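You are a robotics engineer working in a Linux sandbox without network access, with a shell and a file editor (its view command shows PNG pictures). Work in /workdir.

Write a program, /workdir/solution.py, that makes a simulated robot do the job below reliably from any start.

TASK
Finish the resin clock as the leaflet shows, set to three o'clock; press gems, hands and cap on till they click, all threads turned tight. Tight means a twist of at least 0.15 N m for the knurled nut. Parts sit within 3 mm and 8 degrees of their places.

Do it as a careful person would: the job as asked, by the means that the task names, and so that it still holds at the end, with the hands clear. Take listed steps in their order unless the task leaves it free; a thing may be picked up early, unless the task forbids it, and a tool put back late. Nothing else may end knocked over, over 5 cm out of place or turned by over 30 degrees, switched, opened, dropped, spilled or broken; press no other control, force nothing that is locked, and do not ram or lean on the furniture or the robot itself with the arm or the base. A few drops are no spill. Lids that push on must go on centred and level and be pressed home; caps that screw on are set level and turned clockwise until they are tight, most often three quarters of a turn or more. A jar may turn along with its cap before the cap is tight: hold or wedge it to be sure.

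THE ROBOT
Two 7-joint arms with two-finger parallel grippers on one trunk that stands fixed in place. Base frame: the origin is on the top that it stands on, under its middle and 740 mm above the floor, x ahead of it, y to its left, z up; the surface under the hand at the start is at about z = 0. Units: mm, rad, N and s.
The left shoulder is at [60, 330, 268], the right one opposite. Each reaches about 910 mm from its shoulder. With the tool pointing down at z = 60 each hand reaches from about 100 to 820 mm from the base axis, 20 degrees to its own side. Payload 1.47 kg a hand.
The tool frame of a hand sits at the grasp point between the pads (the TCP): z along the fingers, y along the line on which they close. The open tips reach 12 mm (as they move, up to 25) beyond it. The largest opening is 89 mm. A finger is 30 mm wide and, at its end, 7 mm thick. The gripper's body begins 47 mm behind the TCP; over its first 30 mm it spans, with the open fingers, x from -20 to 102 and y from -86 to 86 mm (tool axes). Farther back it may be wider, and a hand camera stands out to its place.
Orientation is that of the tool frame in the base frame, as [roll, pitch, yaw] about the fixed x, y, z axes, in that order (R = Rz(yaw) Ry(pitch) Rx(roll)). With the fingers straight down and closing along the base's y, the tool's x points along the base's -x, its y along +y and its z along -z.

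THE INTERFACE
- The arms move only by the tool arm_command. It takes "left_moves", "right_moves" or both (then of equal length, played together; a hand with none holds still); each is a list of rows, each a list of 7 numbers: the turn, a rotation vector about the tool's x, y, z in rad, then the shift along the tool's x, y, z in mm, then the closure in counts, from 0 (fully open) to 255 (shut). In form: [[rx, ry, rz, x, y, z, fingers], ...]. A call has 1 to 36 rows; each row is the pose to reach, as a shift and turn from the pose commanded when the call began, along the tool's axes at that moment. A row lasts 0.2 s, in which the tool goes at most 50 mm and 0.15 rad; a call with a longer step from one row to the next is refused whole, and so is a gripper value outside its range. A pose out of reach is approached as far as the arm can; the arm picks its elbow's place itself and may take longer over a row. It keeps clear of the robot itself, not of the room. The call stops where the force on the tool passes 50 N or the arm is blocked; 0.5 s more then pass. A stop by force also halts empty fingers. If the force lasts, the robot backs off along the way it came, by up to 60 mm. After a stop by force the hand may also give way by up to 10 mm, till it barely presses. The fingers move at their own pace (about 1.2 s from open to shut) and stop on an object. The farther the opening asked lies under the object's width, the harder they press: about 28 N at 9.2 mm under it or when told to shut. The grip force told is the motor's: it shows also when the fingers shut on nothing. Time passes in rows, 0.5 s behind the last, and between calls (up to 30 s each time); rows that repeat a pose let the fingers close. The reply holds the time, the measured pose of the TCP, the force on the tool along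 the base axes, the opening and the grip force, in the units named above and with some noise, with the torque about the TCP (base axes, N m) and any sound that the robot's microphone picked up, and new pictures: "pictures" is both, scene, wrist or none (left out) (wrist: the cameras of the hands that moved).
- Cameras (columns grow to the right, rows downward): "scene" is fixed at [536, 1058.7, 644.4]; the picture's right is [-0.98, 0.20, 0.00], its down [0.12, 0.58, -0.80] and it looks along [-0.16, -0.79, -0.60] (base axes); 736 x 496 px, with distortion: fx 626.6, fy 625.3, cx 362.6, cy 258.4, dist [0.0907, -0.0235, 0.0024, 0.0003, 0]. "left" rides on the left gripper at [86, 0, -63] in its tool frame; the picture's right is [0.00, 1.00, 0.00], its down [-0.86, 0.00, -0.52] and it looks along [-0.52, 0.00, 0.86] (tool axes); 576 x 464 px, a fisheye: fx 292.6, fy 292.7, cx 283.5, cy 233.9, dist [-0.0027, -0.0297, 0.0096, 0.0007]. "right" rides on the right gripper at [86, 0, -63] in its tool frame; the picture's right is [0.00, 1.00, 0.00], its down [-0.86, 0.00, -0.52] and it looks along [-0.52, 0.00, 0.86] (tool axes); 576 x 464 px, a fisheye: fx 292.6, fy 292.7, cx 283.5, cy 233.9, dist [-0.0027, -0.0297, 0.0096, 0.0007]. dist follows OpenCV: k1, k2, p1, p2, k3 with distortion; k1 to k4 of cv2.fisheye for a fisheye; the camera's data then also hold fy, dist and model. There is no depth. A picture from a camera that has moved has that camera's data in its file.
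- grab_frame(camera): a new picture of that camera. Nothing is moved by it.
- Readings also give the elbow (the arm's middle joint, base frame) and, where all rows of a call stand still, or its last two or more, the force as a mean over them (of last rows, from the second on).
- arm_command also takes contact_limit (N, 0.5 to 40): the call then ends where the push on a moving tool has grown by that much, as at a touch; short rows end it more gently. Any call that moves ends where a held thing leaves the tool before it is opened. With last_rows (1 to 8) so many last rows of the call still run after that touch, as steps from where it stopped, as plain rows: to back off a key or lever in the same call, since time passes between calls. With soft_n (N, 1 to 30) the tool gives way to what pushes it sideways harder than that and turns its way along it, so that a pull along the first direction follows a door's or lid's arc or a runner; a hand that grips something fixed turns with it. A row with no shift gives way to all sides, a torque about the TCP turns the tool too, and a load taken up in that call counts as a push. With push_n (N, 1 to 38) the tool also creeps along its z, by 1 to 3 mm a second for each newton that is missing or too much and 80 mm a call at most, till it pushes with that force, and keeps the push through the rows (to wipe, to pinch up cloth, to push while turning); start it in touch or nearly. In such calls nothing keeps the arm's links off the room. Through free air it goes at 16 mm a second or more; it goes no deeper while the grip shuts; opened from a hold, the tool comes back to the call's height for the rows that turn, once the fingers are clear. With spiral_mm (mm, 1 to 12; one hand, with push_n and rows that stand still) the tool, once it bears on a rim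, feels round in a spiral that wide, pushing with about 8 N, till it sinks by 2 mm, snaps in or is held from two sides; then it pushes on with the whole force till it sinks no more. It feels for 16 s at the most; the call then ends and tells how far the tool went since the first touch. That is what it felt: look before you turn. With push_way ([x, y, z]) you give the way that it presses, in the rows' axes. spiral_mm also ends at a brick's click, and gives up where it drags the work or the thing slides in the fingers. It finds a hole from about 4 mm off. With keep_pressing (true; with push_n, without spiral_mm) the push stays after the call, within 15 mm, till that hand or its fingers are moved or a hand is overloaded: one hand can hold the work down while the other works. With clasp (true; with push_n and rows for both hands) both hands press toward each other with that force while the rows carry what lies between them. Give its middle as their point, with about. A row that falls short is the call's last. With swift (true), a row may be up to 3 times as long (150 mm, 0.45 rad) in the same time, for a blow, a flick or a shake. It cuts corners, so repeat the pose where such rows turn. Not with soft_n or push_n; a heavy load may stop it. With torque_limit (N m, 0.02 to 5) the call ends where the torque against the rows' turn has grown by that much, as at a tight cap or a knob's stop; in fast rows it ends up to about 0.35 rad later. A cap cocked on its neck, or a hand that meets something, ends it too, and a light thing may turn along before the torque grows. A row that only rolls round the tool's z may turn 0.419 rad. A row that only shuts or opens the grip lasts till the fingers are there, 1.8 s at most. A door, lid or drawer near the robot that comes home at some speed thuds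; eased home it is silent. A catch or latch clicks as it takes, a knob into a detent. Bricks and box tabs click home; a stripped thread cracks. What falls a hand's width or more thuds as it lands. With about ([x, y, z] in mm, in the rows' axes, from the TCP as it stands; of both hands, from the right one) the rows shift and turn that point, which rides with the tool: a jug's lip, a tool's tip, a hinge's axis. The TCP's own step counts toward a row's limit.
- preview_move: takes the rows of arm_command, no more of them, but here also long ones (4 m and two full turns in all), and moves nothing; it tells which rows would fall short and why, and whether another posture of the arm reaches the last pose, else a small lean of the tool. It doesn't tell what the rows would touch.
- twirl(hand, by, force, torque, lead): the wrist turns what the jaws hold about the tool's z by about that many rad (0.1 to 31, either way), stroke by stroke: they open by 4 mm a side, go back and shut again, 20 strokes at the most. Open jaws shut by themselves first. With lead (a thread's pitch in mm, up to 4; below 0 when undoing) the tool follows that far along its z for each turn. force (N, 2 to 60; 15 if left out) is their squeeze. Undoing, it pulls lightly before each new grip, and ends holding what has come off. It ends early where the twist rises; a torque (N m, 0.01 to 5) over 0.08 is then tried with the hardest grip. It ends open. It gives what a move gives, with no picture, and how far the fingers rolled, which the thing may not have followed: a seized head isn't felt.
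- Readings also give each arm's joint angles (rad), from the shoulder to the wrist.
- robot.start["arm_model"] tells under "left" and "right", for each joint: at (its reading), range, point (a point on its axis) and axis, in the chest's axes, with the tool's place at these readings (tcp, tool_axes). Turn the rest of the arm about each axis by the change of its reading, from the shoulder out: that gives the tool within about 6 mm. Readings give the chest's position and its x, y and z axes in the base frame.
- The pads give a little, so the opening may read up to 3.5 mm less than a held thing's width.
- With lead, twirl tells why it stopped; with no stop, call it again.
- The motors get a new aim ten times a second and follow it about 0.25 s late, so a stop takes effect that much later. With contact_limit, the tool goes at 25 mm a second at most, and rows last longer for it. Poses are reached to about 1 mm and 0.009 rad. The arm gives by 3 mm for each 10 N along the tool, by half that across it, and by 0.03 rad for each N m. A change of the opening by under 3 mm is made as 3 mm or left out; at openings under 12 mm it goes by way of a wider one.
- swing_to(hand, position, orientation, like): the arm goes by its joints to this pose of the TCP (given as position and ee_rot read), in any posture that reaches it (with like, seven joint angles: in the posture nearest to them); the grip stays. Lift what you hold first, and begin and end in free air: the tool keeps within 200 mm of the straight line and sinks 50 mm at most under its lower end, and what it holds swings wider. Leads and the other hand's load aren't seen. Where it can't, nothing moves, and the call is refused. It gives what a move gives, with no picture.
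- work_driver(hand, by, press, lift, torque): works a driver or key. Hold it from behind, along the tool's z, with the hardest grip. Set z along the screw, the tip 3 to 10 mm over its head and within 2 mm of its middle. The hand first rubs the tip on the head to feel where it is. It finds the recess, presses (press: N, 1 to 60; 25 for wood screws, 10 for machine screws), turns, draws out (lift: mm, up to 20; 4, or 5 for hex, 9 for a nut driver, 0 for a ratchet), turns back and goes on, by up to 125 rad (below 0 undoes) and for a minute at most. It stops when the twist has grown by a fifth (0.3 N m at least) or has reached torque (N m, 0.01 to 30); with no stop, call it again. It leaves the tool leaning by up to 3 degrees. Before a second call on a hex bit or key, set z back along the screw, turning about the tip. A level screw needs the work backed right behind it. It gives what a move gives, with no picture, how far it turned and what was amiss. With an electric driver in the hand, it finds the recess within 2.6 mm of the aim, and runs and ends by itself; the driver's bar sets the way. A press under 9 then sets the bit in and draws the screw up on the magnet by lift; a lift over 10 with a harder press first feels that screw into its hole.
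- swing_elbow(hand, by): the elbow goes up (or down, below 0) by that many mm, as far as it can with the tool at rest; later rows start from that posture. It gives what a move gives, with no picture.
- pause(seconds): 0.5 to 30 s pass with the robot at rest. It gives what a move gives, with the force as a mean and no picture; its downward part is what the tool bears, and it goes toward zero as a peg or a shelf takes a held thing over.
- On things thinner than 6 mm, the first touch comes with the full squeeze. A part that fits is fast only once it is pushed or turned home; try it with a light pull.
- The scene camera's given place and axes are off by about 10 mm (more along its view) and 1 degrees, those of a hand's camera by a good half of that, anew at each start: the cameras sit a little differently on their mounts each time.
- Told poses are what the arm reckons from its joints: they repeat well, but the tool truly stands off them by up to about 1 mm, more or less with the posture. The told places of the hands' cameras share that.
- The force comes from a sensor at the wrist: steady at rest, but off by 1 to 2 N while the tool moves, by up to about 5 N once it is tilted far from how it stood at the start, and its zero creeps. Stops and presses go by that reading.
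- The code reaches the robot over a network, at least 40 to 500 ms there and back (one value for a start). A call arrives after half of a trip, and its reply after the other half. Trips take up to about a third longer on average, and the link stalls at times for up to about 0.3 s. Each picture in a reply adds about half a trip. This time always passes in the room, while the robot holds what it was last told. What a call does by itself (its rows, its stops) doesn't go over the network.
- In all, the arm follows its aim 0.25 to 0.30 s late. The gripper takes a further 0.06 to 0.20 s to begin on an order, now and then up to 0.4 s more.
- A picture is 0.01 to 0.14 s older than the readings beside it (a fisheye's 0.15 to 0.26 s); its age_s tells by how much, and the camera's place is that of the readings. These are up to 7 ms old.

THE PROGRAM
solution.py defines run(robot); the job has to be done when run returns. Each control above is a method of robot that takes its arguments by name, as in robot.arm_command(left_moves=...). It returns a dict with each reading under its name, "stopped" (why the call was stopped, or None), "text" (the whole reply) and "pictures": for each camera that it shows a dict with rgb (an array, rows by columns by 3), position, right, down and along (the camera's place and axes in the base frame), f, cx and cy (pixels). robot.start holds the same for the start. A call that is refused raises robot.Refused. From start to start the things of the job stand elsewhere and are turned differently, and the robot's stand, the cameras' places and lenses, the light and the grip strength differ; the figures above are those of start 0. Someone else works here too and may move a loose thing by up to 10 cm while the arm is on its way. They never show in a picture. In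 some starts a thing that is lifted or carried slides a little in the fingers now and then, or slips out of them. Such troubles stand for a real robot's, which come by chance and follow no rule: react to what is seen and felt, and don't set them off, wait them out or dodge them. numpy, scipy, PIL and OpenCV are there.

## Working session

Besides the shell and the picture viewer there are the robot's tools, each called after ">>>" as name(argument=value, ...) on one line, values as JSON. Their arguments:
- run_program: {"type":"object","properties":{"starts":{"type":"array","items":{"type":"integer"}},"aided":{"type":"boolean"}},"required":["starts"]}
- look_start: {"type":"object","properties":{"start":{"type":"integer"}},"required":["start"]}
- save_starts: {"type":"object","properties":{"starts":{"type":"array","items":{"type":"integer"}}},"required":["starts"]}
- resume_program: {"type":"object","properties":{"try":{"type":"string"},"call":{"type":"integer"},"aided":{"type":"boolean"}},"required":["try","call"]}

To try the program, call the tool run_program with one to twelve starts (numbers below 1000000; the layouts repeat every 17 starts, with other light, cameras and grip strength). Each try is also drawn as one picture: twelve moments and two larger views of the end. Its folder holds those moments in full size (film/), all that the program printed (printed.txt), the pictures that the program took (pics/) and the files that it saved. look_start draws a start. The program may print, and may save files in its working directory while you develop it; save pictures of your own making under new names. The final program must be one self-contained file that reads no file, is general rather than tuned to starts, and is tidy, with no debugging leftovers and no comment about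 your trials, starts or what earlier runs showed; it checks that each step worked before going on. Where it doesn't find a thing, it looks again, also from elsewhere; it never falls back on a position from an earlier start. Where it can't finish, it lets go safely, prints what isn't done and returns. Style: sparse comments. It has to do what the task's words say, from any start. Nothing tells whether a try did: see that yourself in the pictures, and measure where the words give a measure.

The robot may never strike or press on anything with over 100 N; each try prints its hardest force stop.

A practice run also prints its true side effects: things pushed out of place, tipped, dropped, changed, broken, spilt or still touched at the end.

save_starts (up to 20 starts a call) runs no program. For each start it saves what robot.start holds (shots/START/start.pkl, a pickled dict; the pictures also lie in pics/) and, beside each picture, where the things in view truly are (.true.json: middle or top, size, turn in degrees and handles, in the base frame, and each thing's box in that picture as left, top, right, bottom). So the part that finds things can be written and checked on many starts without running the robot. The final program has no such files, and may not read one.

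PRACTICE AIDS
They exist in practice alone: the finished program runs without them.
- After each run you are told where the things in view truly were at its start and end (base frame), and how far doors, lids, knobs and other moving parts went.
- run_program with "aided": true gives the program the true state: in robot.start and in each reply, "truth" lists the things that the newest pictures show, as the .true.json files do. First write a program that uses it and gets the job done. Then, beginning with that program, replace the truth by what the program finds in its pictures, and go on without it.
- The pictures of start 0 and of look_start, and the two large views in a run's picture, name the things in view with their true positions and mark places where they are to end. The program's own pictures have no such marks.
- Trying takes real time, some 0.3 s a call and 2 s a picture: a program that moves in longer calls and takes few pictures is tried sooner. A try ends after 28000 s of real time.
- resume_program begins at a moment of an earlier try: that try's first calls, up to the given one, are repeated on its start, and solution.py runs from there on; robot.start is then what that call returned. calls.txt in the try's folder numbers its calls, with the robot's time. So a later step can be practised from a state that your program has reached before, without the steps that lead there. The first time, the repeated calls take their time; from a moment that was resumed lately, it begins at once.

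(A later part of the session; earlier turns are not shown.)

View /workdir/v/m.png

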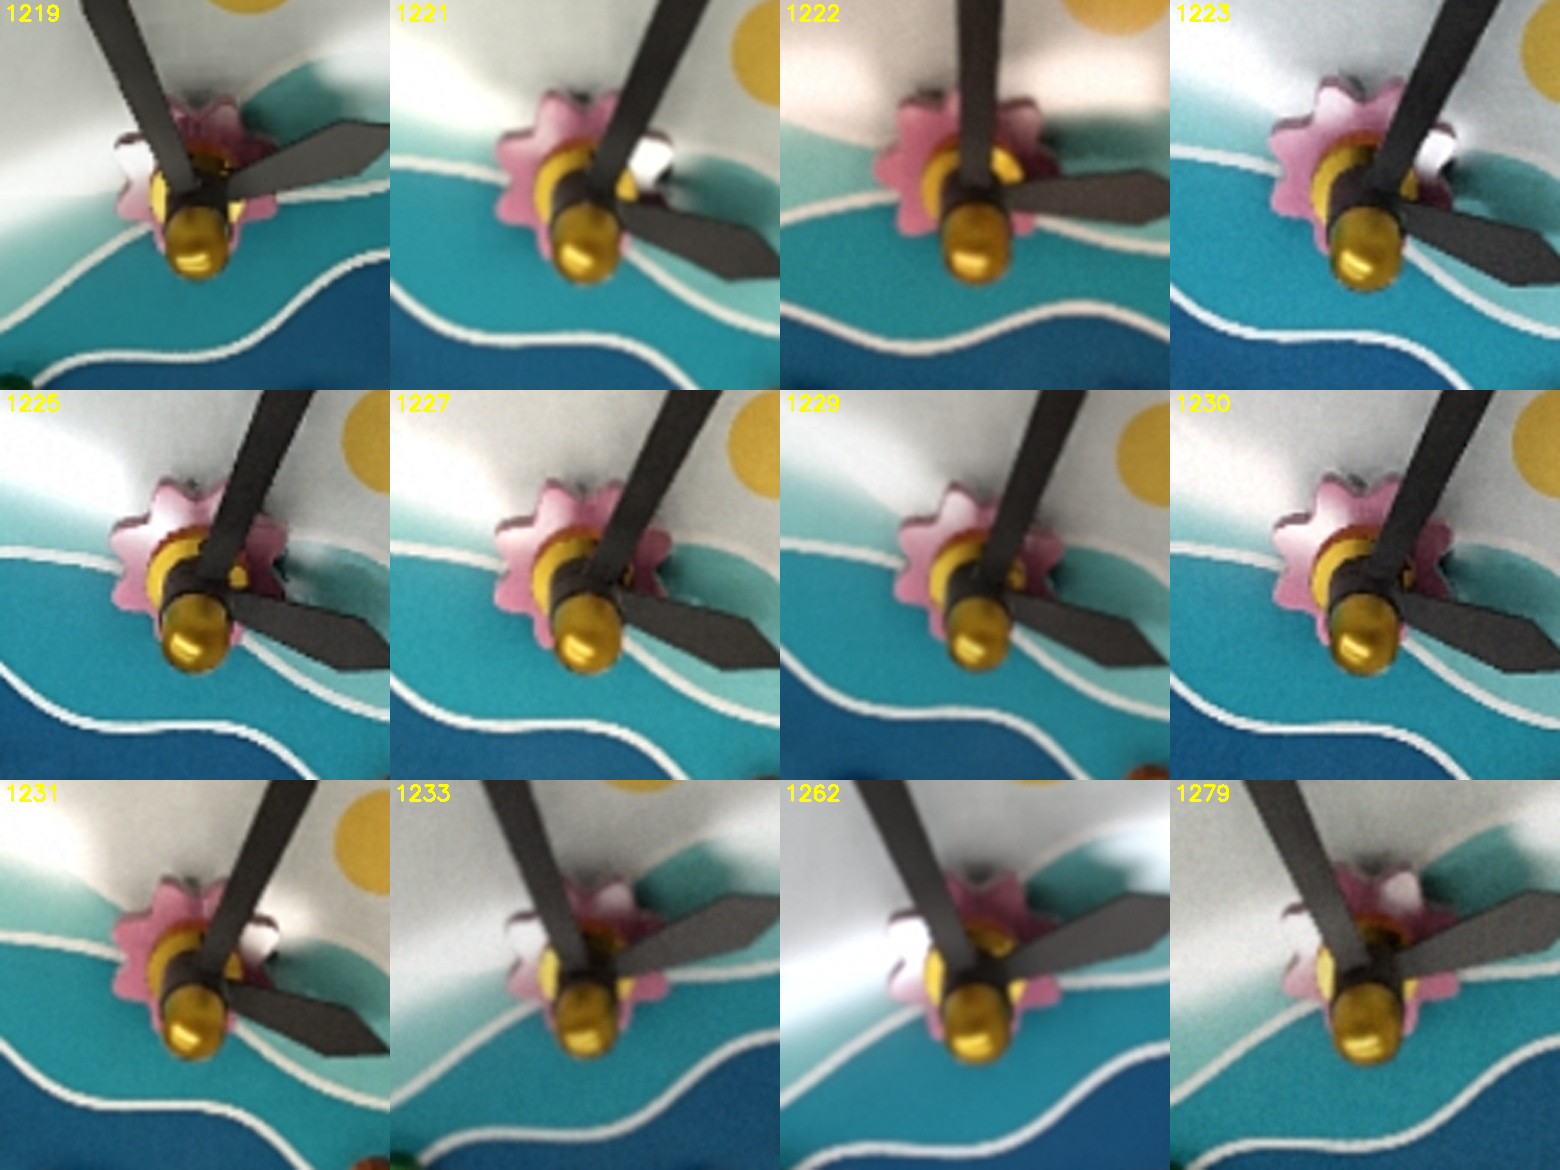

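View /workdir/runs/072_start1229/film.png

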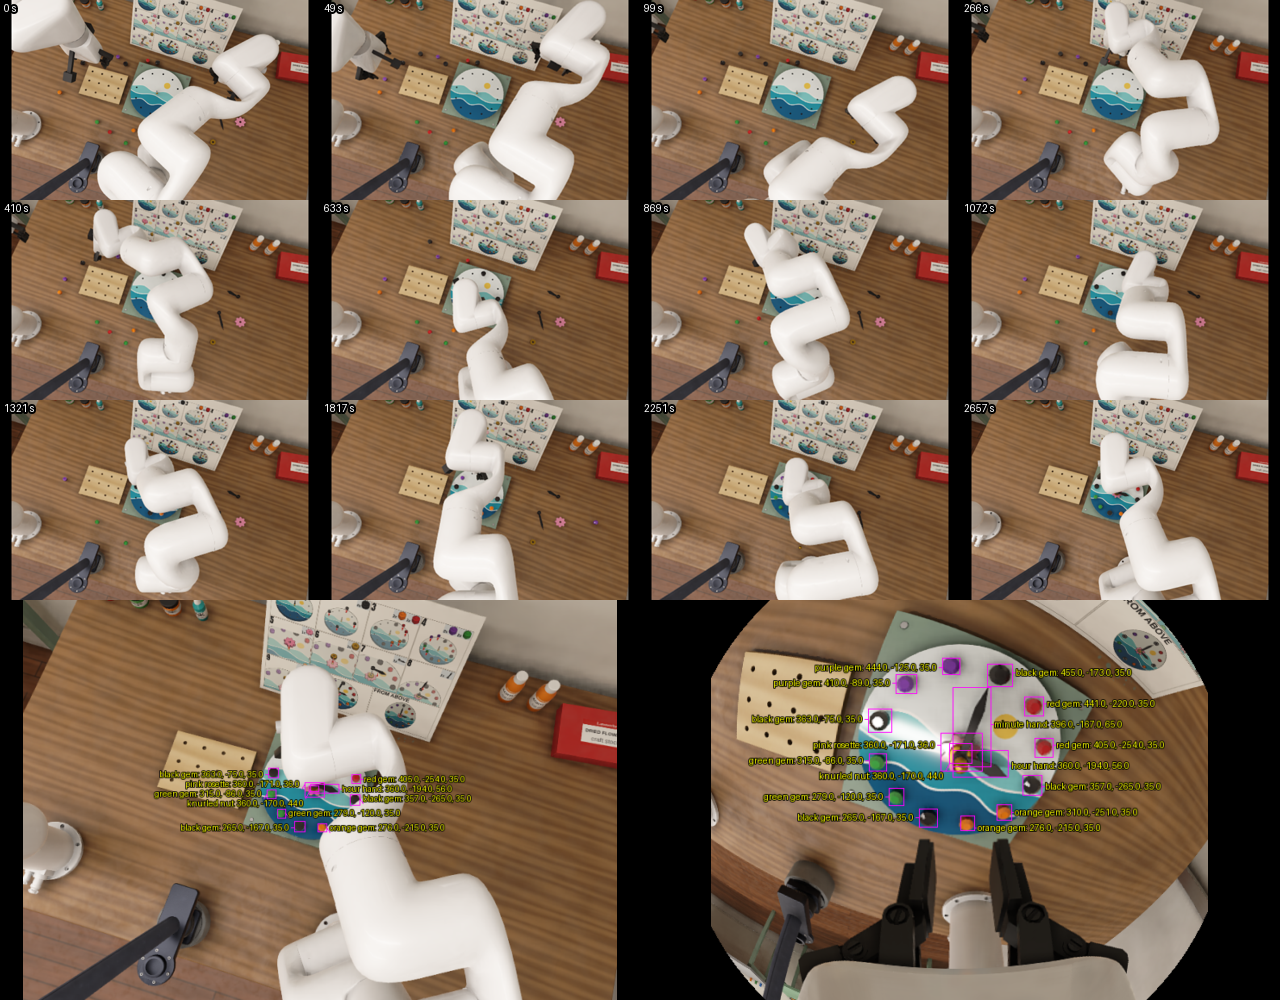

